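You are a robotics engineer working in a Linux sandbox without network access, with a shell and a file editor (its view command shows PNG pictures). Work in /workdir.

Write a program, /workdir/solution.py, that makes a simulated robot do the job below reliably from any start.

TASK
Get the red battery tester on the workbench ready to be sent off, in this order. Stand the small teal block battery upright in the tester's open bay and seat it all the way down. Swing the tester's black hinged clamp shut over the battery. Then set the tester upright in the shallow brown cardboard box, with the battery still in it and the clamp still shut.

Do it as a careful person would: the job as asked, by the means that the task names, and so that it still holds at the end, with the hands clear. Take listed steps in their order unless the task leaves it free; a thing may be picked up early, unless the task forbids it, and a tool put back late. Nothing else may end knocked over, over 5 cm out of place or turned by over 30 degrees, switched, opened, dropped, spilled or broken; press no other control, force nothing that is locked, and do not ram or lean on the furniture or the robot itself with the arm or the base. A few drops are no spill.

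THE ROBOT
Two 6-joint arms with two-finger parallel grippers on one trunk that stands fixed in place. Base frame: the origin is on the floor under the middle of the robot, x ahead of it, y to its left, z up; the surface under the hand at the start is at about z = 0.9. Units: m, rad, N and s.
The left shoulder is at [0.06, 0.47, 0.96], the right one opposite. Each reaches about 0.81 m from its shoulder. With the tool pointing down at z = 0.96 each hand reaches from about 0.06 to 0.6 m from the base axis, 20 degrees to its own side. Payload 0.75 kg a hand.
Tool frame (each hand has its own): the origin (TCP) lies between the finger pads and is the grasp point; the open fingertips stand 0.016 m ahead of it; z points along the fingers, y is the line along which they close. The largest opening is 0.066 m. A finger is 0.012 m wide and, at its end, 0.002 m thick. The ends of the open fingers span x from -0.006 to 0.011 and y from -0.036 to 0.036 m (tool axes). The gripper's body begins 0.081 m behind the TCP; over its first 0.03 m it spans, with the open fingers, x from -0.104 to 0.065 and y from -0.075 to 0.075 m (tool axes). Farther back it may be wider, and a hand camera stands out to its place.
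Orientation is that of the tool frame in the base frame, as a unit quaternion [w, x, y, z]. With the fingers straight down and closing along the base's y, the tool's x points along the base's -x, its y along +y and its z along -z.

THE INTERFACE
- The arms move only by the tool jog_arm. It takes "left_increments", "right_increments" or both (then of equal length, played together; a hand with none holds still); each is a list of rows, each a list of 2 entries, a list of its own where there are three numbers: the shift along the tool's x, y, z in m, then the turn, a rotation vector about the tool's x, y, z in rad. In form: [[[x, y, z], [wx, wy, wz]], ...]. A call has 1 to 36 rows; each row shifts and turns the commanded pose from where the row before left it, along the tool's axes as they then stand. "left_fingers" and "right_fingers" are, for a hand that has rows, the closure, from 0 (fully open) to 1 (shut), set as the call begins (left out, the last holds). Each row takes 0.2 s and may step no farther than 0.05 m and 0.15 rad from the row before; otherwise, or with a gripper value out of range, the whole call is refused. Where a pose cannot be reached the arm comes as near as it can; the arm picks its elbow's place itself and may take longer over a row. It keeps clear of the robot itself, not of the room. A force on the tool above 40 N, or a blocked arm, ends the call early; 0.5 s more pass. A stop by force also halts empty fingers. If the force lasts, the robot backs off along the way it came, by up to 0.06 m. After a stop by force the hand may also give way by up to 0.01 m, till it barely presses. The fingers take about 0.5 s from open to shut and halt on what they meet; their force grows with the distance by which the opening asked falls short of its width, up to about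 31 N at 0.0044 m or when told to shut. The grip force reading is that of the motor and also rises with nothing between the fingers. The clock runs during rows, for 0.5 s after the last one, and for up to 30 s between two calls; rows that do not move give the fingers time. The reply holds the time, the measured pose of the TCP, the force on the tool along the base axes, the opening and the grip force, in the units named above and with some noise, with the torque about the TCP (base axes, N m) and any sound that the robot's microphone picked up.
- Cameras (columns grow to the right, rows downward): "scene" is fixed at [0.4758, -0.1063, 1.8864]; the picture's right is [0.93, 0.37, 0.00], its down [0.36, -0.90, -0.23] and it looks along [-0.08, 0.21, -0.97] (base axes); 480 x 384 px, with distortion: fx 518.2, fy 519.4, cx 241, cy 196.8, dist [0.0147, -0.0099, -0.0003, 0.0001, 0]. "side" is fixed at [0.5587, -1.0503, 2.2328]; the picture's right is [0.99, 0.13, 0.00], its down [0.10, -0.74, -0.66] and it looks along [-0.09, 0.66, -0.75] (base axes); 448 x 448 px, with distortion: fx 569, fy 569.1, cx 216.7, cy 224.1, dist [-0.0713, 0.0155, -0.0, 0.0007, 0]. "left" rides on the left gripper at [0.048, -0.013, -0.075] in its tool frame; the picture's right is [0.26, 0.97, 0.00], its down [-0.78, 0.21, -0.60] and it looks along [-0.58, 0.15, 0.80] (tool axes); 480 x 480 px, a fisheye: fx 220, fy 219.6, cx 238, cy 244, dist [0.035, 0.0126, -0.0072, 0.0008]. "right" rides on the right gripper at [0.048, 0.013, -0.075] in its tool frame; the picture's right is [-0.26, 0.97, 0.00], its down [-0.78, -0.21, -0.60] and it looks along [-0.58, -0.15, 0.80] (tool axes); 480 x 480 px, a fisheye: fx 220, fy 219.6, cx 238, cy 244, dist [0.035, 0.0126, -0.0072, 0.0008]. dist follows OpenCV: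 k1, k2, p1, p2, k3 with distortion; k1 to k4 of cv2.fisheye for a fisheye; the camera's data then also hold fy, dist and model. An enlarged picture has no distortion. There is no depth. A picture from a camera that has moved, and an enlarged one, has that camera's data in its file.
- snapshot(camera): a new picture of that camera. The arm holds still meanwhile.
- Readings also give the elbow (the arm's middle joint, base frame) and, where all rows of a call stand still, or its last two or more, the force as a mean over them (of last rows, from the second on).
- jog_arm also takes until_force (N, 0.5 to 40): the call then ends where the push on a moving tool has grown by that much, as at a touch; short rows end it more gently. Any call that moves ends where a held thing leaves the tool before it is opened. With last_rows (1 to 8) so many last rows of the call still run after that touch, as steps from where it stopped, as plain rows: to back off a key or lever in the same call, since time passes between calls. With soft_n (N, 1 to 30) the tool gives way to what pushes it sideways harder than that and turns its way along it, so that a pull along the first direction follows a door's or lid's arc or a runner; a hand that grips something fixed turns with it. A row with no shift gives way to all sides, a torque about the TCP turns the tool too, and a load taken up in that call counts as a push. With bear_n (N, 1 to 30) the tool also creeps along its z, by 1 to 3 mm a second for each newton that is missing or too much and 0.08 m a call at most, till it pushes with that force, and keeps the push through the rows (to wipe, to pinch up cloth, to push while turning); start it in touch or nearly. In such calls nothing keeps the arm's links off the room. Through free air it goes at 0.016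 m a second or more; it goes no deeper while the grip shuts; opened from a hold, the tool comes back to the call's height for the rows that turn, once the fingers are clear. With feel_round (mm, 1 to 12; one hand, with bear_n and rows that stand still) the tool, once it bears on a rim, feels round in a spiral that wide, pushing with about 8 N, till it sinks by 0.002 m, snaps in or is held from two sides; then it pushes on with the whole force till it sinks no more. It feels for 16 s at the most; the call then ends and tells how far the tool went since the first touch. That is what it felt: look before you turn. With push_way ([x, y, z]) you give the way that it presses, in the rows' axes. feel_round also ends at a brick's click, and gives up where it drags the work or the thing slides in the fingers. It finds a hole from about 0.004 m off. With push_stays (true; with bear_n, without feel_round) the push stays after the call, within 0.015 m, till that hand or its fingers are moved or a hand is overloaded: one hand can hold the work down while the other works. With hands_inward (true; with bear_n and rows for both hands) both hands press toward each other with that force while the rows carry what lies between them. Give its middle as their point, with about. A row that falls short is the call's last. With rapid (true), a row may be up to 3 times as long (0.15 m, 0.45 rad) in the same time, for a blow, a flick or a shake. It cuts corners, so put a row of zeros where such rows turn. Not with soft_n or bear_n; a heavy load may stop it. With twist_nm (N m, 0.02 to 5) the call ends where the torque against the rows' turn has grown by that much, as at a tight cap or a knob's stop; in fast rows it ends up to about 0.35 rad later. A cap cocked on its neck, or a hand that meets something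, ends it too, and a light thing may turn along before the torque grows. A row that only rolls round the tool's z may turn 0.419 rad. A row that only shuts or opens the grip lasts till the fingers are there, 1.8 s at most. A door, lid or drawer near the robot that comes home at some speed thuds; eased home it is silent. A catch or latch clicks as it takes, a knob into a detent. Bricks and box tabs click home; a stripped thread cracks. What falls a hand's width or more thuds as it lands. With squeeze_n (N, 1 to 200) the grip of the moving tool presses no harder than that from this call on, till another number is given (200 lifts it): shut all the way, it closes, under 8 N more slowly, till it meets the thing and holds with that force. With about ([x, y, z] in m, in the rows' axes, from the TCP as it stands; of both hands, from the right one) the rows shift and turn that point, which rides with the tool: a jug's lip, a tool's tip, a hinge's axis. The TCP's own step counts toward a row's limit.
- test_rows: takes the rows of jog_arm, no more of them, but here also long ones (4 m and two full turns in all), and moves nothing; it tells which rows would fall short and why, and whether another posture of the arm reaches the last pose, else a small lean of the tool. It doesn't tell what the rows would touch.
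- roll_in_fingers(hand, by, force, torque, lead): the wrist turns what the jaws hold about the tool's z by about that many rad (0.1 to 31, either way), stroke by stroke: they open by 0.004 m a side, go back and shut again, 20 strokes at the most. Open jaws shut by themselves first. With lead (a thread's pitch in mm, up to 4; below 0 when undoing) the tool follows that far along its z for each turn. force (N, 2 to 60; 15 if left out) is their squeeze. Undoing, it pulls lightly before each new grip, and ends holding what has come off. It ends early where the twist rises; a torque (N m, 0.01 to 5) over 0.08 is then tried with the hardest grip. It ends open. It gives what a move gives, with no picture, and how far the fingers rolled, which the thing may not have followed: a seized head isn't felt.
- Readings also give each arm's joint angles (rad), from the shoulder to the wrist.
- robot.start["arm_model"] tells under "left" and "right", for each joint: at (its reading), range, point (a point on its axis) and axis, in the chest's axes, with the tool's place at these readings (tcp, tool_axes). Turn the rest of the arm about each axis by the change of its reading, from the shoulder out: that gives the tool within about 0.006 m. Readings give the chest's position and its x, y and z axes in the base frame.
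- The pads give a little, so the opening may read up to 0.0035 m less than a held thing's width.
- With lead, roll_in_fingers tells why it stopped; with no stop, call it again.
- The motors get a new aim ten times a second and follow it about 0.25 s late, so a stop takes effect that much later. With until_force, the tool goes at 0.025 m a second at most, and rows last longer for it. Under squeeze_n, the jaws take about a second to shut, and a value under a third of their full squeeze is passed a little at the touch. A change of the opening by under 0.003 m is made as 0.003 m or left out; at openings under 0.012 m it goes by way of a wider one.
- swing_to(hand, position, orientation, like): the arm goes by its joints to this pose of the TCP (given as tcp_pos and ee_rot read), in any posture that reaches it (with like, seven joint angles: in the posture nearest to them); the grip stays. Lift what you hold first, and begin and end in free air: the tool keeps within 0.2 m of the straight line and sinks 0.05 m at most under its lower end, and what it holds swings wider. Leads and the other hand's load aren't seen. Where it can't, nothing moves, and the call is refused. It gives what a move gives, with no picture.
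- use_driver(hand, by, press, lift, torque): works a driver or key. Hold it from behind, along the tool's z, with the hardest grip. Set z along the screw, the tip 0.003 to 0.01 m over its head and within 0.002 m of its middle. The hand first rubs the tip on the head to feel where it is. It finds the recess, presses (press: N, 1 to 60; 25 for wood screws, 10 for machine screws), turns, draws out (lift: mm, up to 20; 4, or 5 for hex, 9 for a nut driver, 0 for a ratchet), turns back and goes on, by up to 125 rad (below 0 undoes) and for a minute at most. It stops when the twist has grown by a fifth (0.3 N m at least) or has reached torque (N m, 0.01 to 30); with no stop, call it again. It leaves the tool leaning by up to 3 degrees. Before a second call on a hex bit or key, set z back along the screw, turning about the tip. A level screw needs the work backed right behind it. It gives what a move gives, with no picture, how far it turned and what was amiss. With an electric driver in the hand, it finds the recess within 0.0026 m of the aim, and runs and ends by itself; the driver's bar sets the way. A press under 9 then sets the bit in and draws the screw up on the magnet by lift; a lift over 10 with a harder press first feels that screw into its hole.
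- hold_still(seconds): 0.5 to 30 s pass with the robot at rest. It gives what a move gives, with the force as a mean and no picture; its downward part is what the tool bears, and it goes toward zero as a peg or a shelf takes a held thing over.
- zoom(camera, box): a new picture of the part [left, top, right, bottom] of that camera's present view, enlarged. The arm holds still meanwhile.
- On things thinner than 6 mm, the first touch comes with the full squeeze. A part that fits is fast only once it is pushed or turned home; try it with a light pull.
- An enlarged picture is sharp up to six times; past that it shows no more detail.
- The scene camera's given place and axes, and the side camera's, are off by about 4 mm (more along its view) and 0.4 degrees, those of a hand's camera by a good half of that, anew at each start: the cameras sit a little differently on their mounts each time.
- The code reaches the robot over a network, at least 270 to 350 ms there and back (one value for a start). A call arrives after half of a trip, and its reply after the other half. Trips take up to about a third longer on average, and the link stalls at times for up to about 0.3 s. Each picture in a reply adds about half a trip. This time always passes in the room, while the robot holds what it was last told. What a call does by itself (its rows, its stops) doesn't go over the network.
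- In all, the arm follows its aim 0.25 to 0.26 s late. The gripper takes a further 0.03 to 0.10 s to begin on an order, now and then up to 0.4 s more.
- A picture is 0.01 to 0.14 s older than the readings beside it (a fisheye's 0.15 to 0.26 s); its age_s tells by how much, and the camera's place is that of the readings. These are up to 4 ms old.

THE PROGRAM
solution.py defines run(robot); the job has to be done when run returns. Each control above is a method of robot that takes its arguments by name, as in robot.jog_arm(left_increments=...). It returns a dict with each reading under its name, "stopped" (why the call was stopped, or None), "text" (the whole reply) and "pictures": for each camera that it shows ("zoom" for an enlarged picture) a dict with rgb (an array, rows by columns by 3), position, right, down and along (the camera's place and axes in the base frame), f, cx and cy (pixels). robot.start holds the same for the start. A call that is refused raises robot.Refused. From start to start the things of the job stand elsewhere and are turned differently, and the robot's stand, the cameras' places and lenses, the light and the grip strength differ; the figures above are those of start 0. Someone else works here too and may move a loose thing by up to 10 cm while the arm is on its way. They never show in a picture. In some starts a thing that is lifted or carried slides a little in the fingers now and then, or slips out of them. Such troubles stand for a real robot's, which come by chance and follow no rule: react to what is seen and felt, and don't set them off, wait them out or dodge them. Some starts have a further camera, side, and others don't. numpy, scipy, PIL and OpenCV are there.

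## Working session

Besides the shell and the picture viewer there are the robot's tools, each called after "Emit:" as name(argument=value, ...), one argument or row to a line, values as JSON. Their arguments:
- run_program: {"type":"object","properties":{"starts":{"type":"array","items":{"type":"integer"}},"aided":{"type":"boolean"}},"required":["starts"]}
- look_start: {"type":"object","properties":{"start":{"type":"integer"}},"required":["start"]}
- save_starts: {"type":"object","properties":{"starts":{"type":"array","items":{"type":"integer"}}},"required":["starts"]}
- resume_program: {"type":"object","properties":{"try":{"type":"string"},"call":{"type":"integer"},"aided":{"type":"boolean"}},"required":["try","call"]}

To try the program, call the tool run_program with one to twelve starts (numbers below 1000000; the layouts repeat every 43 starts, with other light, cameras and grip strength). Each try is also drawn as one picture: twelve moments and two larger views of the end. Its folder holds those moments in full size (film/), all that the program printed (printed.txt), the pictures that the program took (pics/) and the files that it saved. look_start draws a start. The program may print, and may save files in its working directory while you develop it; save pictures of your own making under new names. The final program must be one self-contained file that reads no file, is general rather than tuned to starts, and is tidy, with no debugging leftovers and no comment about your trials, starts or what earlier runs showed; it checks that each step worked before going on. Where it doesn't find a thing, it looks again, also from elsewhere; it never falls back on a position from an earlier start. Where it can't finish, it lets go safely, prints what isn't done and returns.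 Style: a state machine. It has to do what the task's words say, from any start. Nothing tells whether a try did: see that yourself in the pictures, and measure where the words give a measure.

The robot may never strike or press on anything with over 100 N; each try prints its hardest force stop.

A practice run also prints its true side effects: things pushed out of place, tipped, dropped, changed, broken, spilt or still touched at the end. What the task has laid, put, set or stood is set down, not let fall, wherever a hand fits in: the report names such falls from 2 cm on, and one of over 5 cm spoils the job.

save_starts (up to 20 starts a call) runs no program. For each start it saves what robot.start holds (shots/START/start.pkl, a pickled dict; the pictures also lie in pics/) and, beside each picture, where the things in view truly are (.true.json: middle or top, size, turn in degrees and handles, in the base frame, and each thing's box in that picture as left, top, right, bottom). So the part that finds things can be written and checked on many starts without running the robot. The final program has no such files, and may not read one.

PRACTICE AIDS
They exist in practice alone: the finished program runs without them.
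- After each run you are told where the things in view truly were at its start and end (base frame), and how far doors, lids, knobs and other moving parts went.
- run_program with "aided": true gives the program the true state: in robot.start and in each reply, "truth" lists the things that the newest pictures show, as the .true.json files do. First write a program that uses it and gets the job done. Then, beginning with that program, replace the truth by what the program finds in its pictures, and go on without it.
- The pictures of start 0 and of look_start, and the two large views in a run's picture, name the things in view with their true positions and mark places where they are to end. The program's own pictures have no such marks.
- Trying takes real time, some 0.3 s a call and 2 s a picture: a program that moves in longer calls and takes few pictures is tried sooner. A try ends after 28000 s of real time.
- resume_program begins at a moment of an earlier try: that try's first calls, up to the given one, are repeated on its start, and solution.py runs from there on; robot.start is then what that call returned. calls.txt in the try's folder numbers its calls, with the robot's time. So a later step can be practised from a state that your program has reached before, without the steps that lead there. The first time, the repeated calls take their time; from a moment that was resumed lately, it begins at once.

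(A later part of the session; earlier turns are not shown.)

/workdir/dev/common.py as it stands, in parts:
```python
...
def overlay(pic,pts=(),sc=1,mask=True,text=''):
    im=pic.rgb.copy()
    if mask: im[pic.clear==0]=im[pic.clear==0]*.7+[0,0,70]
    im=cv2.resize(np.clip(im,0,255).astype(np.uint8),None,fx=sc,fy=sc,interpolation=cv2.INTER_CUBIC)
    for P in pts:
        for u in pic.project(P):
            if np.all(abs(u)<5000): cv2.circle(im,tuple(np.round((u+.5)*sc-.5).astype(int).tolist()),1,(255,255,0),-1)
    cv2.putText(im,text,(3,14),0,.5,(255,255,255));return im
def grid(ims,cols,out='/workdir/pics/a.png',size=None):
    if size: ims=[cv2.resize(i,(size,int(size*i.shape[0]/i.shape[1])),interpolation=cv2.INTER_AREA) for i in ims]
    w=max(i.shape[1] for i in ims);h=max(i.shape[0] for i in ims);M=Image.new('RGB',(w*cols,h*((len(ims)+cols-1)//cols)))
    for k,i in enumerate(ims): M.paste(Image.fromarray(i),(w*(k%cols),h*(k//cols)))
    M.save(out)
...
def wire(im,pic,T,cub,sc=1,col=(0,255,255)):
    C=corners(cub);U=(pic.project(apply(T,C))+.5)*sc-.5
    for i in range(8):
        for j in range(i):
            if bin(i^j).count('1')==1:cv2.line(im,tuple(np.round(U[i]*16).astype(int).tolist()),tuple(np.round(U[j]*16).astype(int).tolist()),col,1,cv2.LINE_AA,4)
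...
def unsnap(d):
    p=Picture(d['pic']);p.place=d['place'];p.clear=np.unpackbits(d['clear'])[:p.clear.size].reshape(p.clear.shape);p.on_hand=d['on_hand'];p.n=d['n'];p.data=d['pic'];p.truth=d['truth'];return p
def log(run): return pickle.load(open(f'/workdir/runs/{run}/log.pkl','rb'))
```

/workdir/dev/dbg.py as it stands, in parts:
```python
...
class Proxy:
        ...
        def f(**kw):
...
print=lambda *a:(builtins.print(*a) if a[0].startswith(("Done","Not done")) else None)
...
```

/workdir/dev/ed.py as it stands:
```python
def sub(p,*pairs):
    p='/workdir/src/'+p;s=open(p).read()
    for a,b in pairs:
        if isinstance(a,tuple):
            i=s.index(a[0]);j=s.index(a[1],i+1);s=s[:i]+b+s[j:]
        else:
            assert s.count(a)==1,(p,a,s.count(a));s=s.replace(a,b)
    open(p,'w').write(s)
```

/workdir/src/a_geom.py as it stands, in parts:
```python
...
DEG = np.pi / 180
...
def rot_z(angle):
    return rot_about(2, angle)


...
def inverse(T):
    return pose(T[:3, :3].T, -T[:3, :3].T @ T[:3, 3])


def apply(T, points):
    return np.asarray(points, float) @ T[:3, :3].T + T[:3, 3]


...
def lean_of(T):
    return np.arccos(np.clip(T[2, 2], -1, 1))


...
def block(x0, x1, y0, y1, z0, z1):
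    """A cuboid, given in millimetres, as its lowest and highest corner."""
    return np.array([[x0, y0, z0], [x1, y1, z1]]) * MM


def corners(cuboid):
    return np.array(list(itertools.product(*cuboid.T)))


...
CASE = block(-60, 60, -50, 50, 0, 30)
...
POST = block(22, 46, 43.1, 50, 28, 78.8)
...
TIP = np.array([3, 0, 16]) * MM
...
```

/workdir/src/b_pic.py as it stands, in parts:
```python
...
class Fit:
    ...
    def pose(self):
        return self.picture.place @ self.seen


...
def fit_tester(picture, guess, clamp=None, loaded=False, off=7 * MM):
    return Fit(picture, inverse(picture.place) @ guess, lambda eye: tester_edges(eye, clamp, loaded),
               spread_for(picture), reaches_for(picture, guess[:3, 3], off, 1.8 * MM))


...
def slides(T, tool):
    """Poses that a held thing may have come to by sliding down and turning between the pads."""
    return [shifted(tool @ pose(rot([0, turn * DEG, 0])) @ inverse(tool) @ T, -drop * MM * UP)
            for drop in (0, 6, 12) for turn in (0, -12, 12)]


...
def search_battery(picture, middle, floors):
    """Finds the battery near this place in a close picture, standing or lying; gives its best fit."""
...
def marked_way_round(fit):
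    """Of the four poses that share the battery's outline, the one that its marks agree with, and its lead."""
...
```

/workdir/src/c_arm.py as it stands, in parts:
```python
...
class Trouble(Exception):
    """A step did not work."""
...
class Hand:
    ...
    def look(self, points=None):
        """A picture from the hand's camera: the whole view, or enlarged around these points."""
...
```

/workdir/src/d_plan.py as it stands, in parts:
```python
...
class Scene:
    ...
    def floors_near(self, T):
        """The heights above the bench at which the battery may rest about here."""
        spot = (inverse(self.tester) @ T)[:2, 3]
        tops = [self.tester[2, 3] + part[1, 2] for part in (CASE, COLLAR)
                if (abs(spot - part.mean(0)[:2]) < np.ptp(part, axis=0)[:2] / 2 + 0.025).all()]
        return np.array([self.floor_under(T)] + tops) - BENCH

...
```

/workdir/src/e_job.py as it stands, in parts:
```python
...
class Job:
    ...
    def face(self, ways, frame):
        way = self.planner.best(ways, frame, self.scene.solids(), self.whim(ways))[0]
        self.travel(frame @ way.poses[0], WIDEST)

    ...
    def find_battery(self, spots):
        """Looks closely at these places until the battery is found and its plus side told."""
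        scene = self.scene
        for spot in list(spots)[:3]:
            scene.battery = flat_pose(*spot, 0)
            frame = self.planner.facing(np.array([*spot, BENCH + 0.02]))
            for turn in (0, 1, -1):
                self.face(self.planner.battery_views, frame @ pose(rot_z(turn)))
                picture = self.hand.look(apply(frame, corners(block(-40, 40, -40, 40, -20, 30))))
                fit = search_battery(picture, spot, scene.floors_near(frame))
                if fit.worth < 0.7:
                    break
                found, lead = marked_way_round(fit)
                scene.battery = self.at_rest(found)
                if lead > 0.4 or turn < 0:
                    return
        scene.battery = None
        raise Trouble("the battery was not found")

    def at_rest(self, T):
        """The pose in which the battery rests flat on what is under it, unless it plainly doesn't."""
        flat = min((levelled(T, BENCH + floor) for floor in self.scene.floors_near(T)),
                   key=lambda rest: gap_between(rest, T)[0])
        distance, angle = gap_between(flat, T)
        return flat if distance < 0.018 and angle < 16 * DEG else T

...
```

```bash
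cd /workdir; grep -B12 "!!! the arm stopped" runs/027_start40/dbg.txt | cut -c1-170; cd dev; cat > /tmp/e.py <<'E'
from ed import sub
sub('b_pic.py',('for drop in (0, 6, 12) for turn in (0, -12, 12)]','for turn in (0, -11, 11, -22, 22, -33, 33) for drop in (0, 6, 12)]'))
sub('e_job.py',(('''            for turn in (0, 1, -1):
                self.face(self.planner.battery_views''','''        scene.battery = None
        raise Trouble("the battery was not found")'''),'''            sightings = []
            for turn in (0, 1, -1):
                self.face(self.planner.battery_views, frame @ pose(rot_z(turn)))
                picture = self.hand.look(apply(frame, corners(block(-40, 40, -40, 40, -20, 30))))
                fit = search_battery(picture, spot, scene.floors_near(frame))
                if fit.worth < 0.7:
                    break
                found, lead = marked_way_round(fit)
                sightings.append((lead + 3 * fit.worth, self.at_rest(found)))
                scene.battery = max(sightings, key=lambda sighting: sighting[0])[1]
                if lead > 0.4:
                    break
            if sightings:
                return
'''))
E
python3 - < /tmp/e.py; cat > t18.py <<'E'
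from common import *
d=[d for k,d in log('027_start39') if k=='best_fit' and d['p']['n'] in(119,121)]
p0,p=unsnap(d[0]['p']),unsnap(d[1]['p']);tool=p.place@inverse(d[1]['mount']);guess=p.place@d[0]['seen']
t0=time.time();F=[fit_tester(p,T,0.,False) for T in slides(guess,tool)];print(time.time()-t0,[round(f.worth,2) for f in F]);f=max(F,key=lambda f:f.worth);print(f.pose[:3,3],lean_of(f.pose)/DEG,apply(inverse(inverse(tool)@f.pose),TIP))
im=overlay(p);wire(im,p,f.seen,CASE);wire(im,p,f.seen,POST);grid([overlay(p0),im],2,size=400)
E
python3 t18.py
```

```text
   .124 t252 n5 p[479 259 86] e[0 -0 -1] q[35 -13]8 s58 F24 op50/0 t[498 234 39]105/0 a[478 263 53]116/81 cl115  
   best_fit #125 0.89 0.66 66 (491,266,50.2 y118 l91.9)
   .126 t254 n5 p[473 257 66] e[0 1 -0] q[36 -14]9 s72 F22 op50/0 t[498 234 39]105/0 a[478 263 53]116/81 cl115  
   .127 t257 n8 p[472 256 66] e[0 0 0] q[34 -11]6 s73 F20 op25/28 t[498 234 39]105/0 a[478 262 53]117/82 cl115  
   fit_held_battery #128 0.80 0.30 30 (490,265,51.7 y118 l90.0)
   tip in load [0.9 2.0 19.7] turn [0 0 0]
   .129 t259 n4 p[474 255 81] e[1 -1 -0] q[41 -5]4 s66 F7 op25/28 t[498 234 39]105/0 a[479 261 68]116/82 cl115  
   fit_held_battery #130 0.84 0.35 35 (495,265,65.7 y118 l90.1)
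   tip in load [1.0 1.3 23.4] turn [-0 0 0]
 put (406,358,8.1 y103 l90.0)
   .131 t261 n12 p[473 257 86] e[52 -185 3] q[347 -497]523 s66 F19 op0/22 t[498 234 39]105/0 a[479 263 53]112/74 cl115 stopped in row 1 (left hand): the held thing left t
   .132 t262 n0 p[472 258 86] e[50 -184 3] q[4 -6]14 s65 F21 op0/22 t[498 234 39]105/0 a[479 263 53]112/74 cl115  
!!! the arm stopped short (stopped in row 1 (left hand): the held thing left the tool; the commanded pose is now the measured one)
1.8474445343017578 [np.float64(0.1), np.float64(0.08), np.float64(0.06), np.float64(0.12), np.float64(0.03), np.float64(0.03), np.float64(0.04), np.float64(0.04), np.float64(0.12), np.float64(0.04), np.float64(0.15), np.float64(0.14), np.float64(0.03), np.float64(0.23), np.float64(0.76), np.float64(0.09), np.float64(0.05), np.float64(0.05), np.float64(0.2), np.float64(0.28), np.float64(0.23)]
[0.3933 0.1303 0.9255] 21.1860962455632 [0.0337 0.0482 0.071 ]
```

View /workdir/pics/a.png

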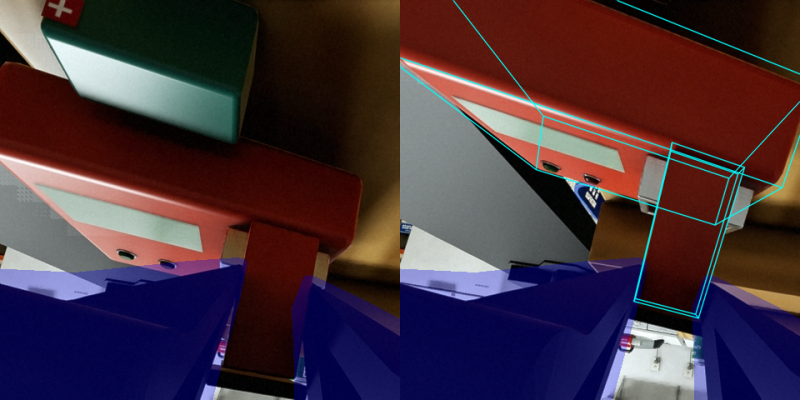

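```bash
cd /workdir; wc -l src/*.py; cat mk.sh; cat src/a_geom.py src/c_arm.py
```

```text
  172 src/a_geom.py
  607 src/b_pic.py
  252 src/c_arm.py
  434 src/d_plan.py
  547 src/e_job.py
 2012 total
#!/bin/sh
cd /workdir
if [ "$1" = final ]; then cat src/[a-e]_*.py > solution.py; else cat src/[a-e]_*.py dev/dbg.py ${1:+dev/force_$1.py} > solution.py; fi
python3 -m py_compile solution.py && echo built
import contextlib
import enum
import functools
import itertools

import cv2
import numpy as np
from scipy.ndimage import map_coordinates
from scipy.optimize import least_squares
from scipy.spatial.transform import Rotation

MM = 1e-3
DEG = np.pi / 180
EYE = np.eye(3)
UP = EYE[2]
HERE = np.eye(4)
BENCH = 0.9


# ---------------------------------------------------------------- geometry

def rot(vector):
    return Rotation.from_rotvec(vector).as_matrix()


def rot_vector(matrix):
    return Rotation.from_matrix(matrix).as_rotvec()


def rot_about(axis, angle):
    return rot(np.multiply.outer(angle, EYE[axis]))


def rot_z(angle):
    return rot_about(2, angle)


def pose(matrix=EYE, point=(0, 0, 0)):
    out = np.tile(HERE, np.shape(matrix)[:-2] + (1, 1))
    out[..., :3, :3], out[..., :3, 3] = matrix, point
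    return out


def flat_pose(x, y, yaw, z=BENCH):
    return pose(rot_z(yaw), (x, y, z))


def inverse(T):
    return pose(T[:3, :3].T, -T[:3, :3].T @ T[:3, 3])


def apply(T, points):
    return np.asarray(points, float) @ T[:3, :3].T + T[:3, 3]


def shifted(T, vector):
    return pose(T[..., :3, :3], T[..., :3, 3] + vector)


def yaw_of(T):
    return np.arctan2(T[..., 1, 0], T[..., 0, 0])


def lean_of(T):
    return np.arccos(np.clip(T[2, 2], -1, 1))


def wrap(angle, period=2 * np.pi):
    return (angle + period / 2) % period - period / 2


def unit(vectors):
    return vectors / (np.linalg.norm(vectors, axis=-1, keepdims=True) + 1e-12)


def dot(a, b):
    return (a * b).sum(-1)


def gap_between(A, B):
    """Distance and angle between two poses."""
    return np.linalg.norm(A[:3, 3] - B[:3, 3]), np.linalg.norm(rot_vector(A[:3, :3].T @ B[:3, :3]))


def block(x0, x1, y0, y1, z0, z1):
    """A cuboid, given in millimetres, as its lowest and highest corner."""
    return np.array([[x0, y0, z0], [x1, y1, z1]]) * MM


def corners(cuboid):
    return np.array(list(itertools.product(*cuboid.T)))


def grown(cuboid, margin):
    return cuboid + np.array([[-margin], [margin]])


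def tool_axes(heading, tilt):
    """Fingers down, leaning by tilt towards heading; the hand camera looks that way too."""
    return rot_z(heading) @ rot([0, -tilt, 0]) @ np.diag([-1.0, 1.0, -1.0])


# ---------------------------------------------------------------- shapes
# Tester frame: origin under the middle of the case, y towards the clamp's post.
# Battery frame: origin under its foot. In both, the plus mark lies towards x.
# A solid is a pose together with a cuboid.

CASE = block(-60, 60, -50, 50, 0, 30)
COLLAR = block(13.8, 54.2, 8.9, 41.1, 30, 43.5)
BAY = block(18, 50, 13, 37, 30, 43.5)
POST = block(22, 46, 43.1, 50, 28, 78.8)
DISPLAY = block(-51.8, 3.6, 8.9, 35.3, 30, 30.6)
BUTTON = block(24, 44, -32, -12, 34.5, 40.5)
LAMPS = [block(-45.4, -34.6, -27.6, -16.8, 30, 30), block(-23.4, -12.6, -27.6, -16.8, 30, 30)]
SEAT = np.array([34, 25, 30]) * MM
HINGE = np.array([34, 53, 85]) * MM
CLAMP_OPEN = 115 * DEG
CLAMP_PLATE = block(-15.5, 15.5, -41, -1.5, -3.5, -0.4)
CLAMP_TAB = block(-9, 9, -62, -38, -5.5, 3)
CLAMP_CONTACTS = block(-13, 13, -36, -20, -4, -3.5)
BATTERY = block(-12.8, 12.8, -8.1, 8.1, 0, 44.5)
PLUS_LABEL = block(4, 10.5, -8.7, 8.7, 37, 43.5)
TERMINALS = [block(3.2, 9.4, -3.1, 3.1, 44.5, 49.3), block(-10.3, -2.1, -4.1, 4.1, 44.5, 49.3)]
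BATTERY_RESTS = [HERE, pose(rot([np.pi / 2, 0, 0]), (0, BATTERY[1, 2] / 2, BATTERY[1, 1])),
                 pose(rot([0, np.pi / 2, 0]), (-BATTERY[1, 2] / 2, 0, BATTERY[1, 0]))]
BOX = block(-210, 210, -140, 140, 0, 60)
BOX_WALL, BOX_FLOOR = 3 * MM, 4 * MM
WIDEST = 66 * MM
TIP = np.array([3, 0, 16]) * MM
FINGER_SECTIONS = np.array([[16, -3, 9, 0, 2], [-9, -10, 16, 1, 12], [-34, -19, 22, 2, 23],
                            [-54, -25, 32, 3, 26], [-75, -19, 22, 4, 26]]) * MM
FINGER_OUTLINE = np.array([[14.3, 10.7, -9], [9.1, -0.1, 16.4], [-0.7, -0.4, 15.5], [-8.9, 1.6, -9]]) * MM


def levelled(T, height):
    """The battery's pose when it is laid on its lowest face at this height."""
    up = T[2, :3] * (abs(T[2, :3]) == abs(T[2, :3]).max())
    axes = rot(np.cross(T[:3, :3] @ unit(up), UP)) @ T[:3, :3]
    T = pose(axes, apply(T, BATTERY.mean(0)) - axes @ BATTERY.mean(0))
    return shifted(T, (height - apply(T, corners(BATTERY))[:, 2].min()) * UP)


def clamp_frame(angle):
    return pose(rot([-angle, 0, 0]), HINGE)


def clamp_solids(angle, T=HERE):
    return [(T @ clamp_frame(angle), part) for part in (CLAMP_PLATE, CLAMP_TAB)]


def tester_solids(T, clamp):
    return [(T, part) for part in (CASE, COLLAR, POST, BUTTON)] + clamp_solids(clamp, T)


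def walls(outer, inner):
    """The four walls between two cuboids."""
    found = []
    for axis, side in itertools.product((0, 1), (0, 1)):
        found.append(outer.copy())
        found[-1][1 - side, axis] = inner[side, axis]
    return found


def box_solids(T):
    return [(T, wall) for wall in walls(BOX, grown(BOX, -BOX_WALL))]


def finger_slices(opening):
    """The corners of the fingers' cross-sections in the tool frame: finger, section, corner."""
    return np.array([[[[x, side * (opening / 2 + y), z] for x in (x0, x1) for y in (y0, y1)]
                      for z, x0, x1, y0, y1 in FINGER_SECTIONS] for side in (-1, 1)])


# ---------------------------------------------------------------- the arm

class Trouble(Exception):
    """A step did not work."""


class Reach:
    """Closed-form joint angles of the left arm, elbow up, for telling what it reaches."""

    def __init__(self, start):
        model = start["arm_model"]["left"]
        chest = pose(np.array(start["chest axes"], float).T, start["chest position"])
        self.shoulder, elbow, wrist, tcp = apply(chest, [model["point"][i] for i in (1, 3, 5)] + [model["tcp"]])
        self.upper, self.lower, self.hand = np.linalg.norm([elbow - self.shoulder, wrist - elbow, tcp - wrist], axis=1)
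        used = [0, 1, 3, 4, 5, 6]
        self.limits = np.array(model["range"], float)[used]
        self.limits[3] = np.clip(self.limits[3], -1.6, 1.6)
        self.limits[4, 0] = 0.25
        self.zero = np.zeros(6)
        now = self.joints(chest @ pose(np.array(model["tool_axes"], float).T, model["tcp"]))[0]
        self.zero[1:3] = (np.array(model["at"], float)[used] - now)[1:3]

    def bearing(self, point):
        return np.arctan2(point[..., 1] - self.shoulder[1], point[..., 0] - self.shoulder[0])

    def distance(self, point):
        return np.linalg.norm(point[..., :2] - self.shoulder[:2], axis=-1)

    def joints(self, T):
        """Joint angles for one or many poses, and how much farther the wrist could go from the shoulder."""
        x, y, z, tcp = np.moveaxis(T[..., :3, :], -1, 0)
        wrist = tcp - self.hand * z
        bearing, out, high = self.bearing(wrist), self.distance(wrist), wrist[..., 2] - self.shoulder[2]
        span, a, b = np.hypot(out, high), self.upper, self.lower
        bend = np.arccos(np.clip((span ** 2 - a ** 2 - b ** 2) / (2 * a * b), -1, 1))
        rise = np.arctan2(high, out) + np.arctan2(b * np.sin(bend), a + b * np.cos(bend))
        c, s = np.cos(bearing), np.sin(bearing)
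        forearm = np.stack([c * np.cos(rise - bend), s * np.cos(rise - bend), np.sin(rise - bend)], -1)
        level, axis = np.stack([-s, c, 0 * c], -1), unit(np.cross(forearm, z))
        twist = np.arctan2(dot(np.cross(axis, level), forearm), dot(level, axis))
        pitch = np.arccos(np.clip(dot(forearm, z), -1, 1))
        roll = np.arctan2(-dot(axis, x), dot(axis, y))
        return np.stack([-bearing, -rise, bend, twist, pitch, roll], -1) + self.zero, a + b - span

    def tool(self, angles):
        """The tool's pose at one or many sets of joint angles."""
        swing, drop, bend, twist, pitch, roll = (angles - self.zero).T
        upper = rot_z(-swing) @ rot_about(1, drop)
        lower = upper @ rot_about(1, bend)
        axes = lower @ rot_about(0, -twist) @ rot_about(1, pitch + np.pi / 2) @ rot_z(-roll)
        return pose(axes, self.shoulder + self.upper * upper[..., 0] + self.lower * lower[..., 0]
                    + self.hand * axes[..., 2])

    def stretch(self, angles):
        bend, a, b = np.maximum(angles[..., 2] - self.zero[2], 0), self.upper, self.lower
        return a + b - np.sqrt(a ** 2 + b ** 2 + 2 * a * b * np.cos(bend))

    def path(self, A, B, step, turn):
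        """Poses on a straight line from A to B; the tool rolls the way round that its joint allows."""
        flip = np.diag([-1.0, 1.0, -1.0])
        ends = np.array([np.r_[T[:3, 3], Rotation.from_matrix(T[:3, :3] @ flip).as_euler("ZXY")] for T in (A, B)])
        roll = self.joints(B)[0][5] - self.joints(A)[0][5] + self.bearing(B[:3, 3]) - self.bearing(A[:3, 3])
        change = ends[1] - ends[0]
        change[3] = roll + wrap(change[3] - roll)
        count = int(max(np.linalg.norm(change[:3]) / step, np.linalg.norm(change[3:]) / turn)) + 1
        states = ends[0] + np.outer(np.arange(1, count + 1) / count, change)
        axes = Rotation.from_euler("ZXY", states[:, 3:]).as_matrix() @ flip
        return [pose(matrix, state[:3]) for matrix, state in zip(axes, states)]


class Calibration:
    """Estimates by how much the joints read wrong, from all that the hand's camera has shown of the tester.

    The tester stands level at a known height, and in the same place throughout each of its stays. Two further
    unknowns shift the arm's frame onto that of the scene camera. What is left over at the newest sighting is
    kept as a small lean and rise.
    """

    SPREAD = np.r_[np.array([1.5, 1.5, 2, 3, 4, 4]) * DEG, 8 * MM, 8 * MM]
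    NOISE = np.array([3.5 * MM, 3.5 * MM, 0.6 * DEG, 2 * MM, 0.7 * DEG, 0.7 * DEG])

    def __init__(self, reach):
        self.reach, self.errors = reach, np.zeros(8)
        self.lean, self.rise = EYE, 0.0
        self.stays, self.anchors = [[]], {}

    def modelled(self, angles, errors):
        return shifted(self.reach.tool(angles + errors[:6]), [*errors[6:], 0])

    def true_pose(self, reading):
        T = self.modelled(self.reach.joints(reading)[0], self.errors)
        return pose(self.lean @ T[:3, :3], T[:3, 3] + self.rise * UP)

    def read_angles(self, T):
        """What the joints read at one or many true poses, and how much farther the arm could then stretch."""
        angles, stretch = self.reach.joints(pose(self.lean.T @ T[..., :3, :3],
                                                 T[..., :3, 3] - [*self.errors[6:], self.rise]))
        angles = angles - self.errors[:6]
        return angles, np.where(stretch > 0, self.reach.stretch(angles), stretch)

    def misses(self, errors):
        misses = [errors / self.SPREAD]
        for index, stay in enumerate(self.stays):
            if stay:
                angles, in_hand, floors = map(np.array, zip(*stay))
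                T = self.modelled(angles, errors) @ in_hand
                first = self.anchors.get(index, T[0])
                spots = np.c_[T[:, :2, 3] - first[:2, 3], wrap(yaw_of(T) - yaw_of(first))]
                spots -= spots.mean(0) * (index not in self.anchors)
                misses.append((np.c_[spots, T[:, 2, 3] - floors, T[:, :2, 2]] / self.NOISE).ravel())
        return np.concatenate(misses)

    def begin_stay(self):
        self.stays.append([])

    def note(self, reading, in_hand, floor, anchor=None):
        """Takes in the tester's pose in the tool's frame, and perhaps the pose that the scene camera gives it."""
        angles, stay = self.reach.joints(reading)[0], self.stays[-1]
        if stay and abs(stay[-1][0] - angles).max() < 0.1:
            stay.pop()
        stay.append((angles, in_hand, floor))
        if anchor is not None:
            self.anchors[len(self.stays) - 1] = anchor
        self.errors = least_squares(self.misses, self.errors, x_scale=self.SPREAD, loss="soft_l1", f_scale=1.5).x
        tool = self.modelled(angles, self.errors)
        self.lean = rot(np.cross(tool[:3, :3] @ in_hand[:3, 2], UP))
        self.rise = floor - tool[2, 3] - (self.lean @ tool[:3, :3] @ in_hand[:3, 3])[2]


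class Hand:
    """The left hand. Its poses are true ones: the readings with the errors that its camera has shown."""

    SLACK = np.array([0.004, 0.035, 0.016, 0.003, 0.006, 0.004])

    def __init__(self, robot):
        self.robot, self.reply = robot, robot.start
        self.reach = Reach(robot.start)
        self.calibration = Calibration(self.reach)
        self.aim, self.side = self.reading, np.full(6, 0.5)
        self.lens = Picture(robot.start["pictures"]["left"])
        self.mount = fit_mount(self.lens, inverse(self.reading) @ self.lens.place, self.opening)

    @property
    def reading(self):
        w, x, y, z = self.reply["left_ee_rot"]
        return pose(Rotation.from_quat([x, y, z, w]).as_matrix(), self.reply["left_tcp_pos"])

    @property
    def pose(self):
        return self.calibration.true_pose(self.reading)

    @property
    def opening(self):
        return self.reply["left_opening"]

    def room(self, T):
        """How much is left before a limit, in metres; a joint counts with 0.15 m for each radian."""
        angles, stretch = self.calibration.read_angles(T)
        spare = np.minimum(angles - self.reach.limits[:, 0], self.reach.limits[:, 1] - angles)
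        return np.minimum(stretch, 0.15 * spare.min(-1))

    def update_place(self, picture):
        """Gives a picture of the hand's camera its place as it is now known."""
        picture.place = self.calibration.true_pose(picture.reading) @ self.mount
        return picture

    def play(self, aims, opening=None, **options):
        """Sends the commanded pose through these poses, given as the motors read them."""
        if opening is not None:
            options["left_fingers"] = float(np.clip(1 - opening / WIDEST, 0, 1))
        rows = []
        for T in aims:
            distance, angle = gap_between(self.aim, T)
            count = int(max(distance / 0.048, angle / 0.145)) + 1
            for part in self.reach.path(self.aim, T, distance / (count - 0.01), 1) if count > 1 else [T]:
                step, self.aim = inverse(self.aim) @ part, part
                rows.append([step[:3, 3].tolist(), rot_vector(step[:3, :3]).tolist()])
        for first in range(0, len(rows), 36):
            self.reply = self.robot.jog_arm(left_increments=rows[first:first + 36], **options)
            if self.reply["stopped"] or "out of reach" in self.reply["text"]:
                reason = self.reply["stopped"] or "out of reach"
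                self.regain_aim()
                raise Trouble(f"the arm stopped short ({reason})")

    def regain_aim(self):
        """A stop leaves the commanded pose unknown; a swing to where the hand already is sets it anew."""
        now, above = self.reply, shifted(self.reading, 6 * MM * UP)
        self.aim, self.side = self.reading, np.full(6, 0.5)
        with contextlib.suppress(self.robot.Refused):
            self.reply = self.robot.swing_to(hand="left", position=above[:3, 3].tolist(),
                                             orientation=list(now["left_ee_rot"]), like=list(now["left_joint angles"]))
            self.aim = above

    def move(self, *targets, step=0.03, opening=None):
        """Goes through the targets in straight lines and eases to a halt.

        Friction makes each joint trail its aim, so the aim jumps across that slack where a joint turns back.
        """
        poses = [self.pose]
        for T in targets:
            poses += self.reach.path(poses[-1], T, step, 0.11)
        if gap_between(*poses[-2:])[0] > 6 * MM:
            last = self.reach.path(*poses[-2:], gap_between(*poses[-2:])[0] / 5.99, 1)
            poses[-1:] = last[2], last[4], last[-1]
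        wanted, stretch = self.calibration.read_angles(np.array(poses))
        if stretch.min() < min(3 * MM, stretch[0] - MM):
            raise Trouble("the pose is out of the arm's reach")
        lead = self.reach.joints(self.aim)[0] - wanted[0] - self.side * self.SLACK
        aims = []
        for before, angles in zip(wanted, wanted[1:]):
            self.side = np.clip(self.side + (angles - before) / 0.004, 0, 1)
            aims.append(self.reach.tool(angles + lead + self.side * self.SLACK))
        self.play(aims, opening)

    def is_at(self, target, within, in_height=None):
        """Whether the hand is at the target; unless told otherwise it may be off twice as far in height."""
        miss = (self.pose - target)[:3, 3] / [within, within, in_height or 2 * within]
        return max(np.hypot(*miss[:2]), abs(miss[2])) < 1 and gap_between(self.pose, target)[1] < 1.2 * DEG + 5 * within

    def settle(self, target, within=1.5 * MM, tries=5, in_height=None):
        for _ in range(tries):
            if self.is_at(target, within, in_height):
                break
            self.move(target, step=0.01)
        return self.is_at(target, 2 * within)

    def grip(self, opening):
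        self.play([self.aim] * 4, opening)

    def squeeze(self, force):
        self.play([self.aim] * 8, 0.0, squeeze_n=force)

    def frame_around(self, points):
        """The part of the fisheye's view that holds these points, kept off its rim where it enlarges badly."""
        at = self.lens.project(apply(inverse(self.pose @ self.mount), points)) - self.lens.centre
        half = np.clip(np.ptp(at, axis=0).max() / 2 + 10, 45, 140)
        box = np.clip((at.min(0) + at.max(0)) / 2, -170, 170) + [[-half], [half]]
        far = abs(box).max(0)
        far *= min(1, 230 / np.linalg.norm(far))
        return (np.clip(box, -far, far) + self.lens.centre).astype(int).ravel().tolist()

    def look(self, points=None):
        """A picture from the hand's camera: the whole view, or enlarged around these points."""
        if points is None:
            data = self.robot.snapshot(camera="left")["pictures"]["left"]
        else:
            data = self.robot.zoom(camera="left", box=self.frame_around(points))["pictures"]["zoom"]
        picture = Picture(data)
        picture.reading = self.reading
        picture.cover_fingers(self.mount, self.opening)
        return self.update_place(picture)
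```

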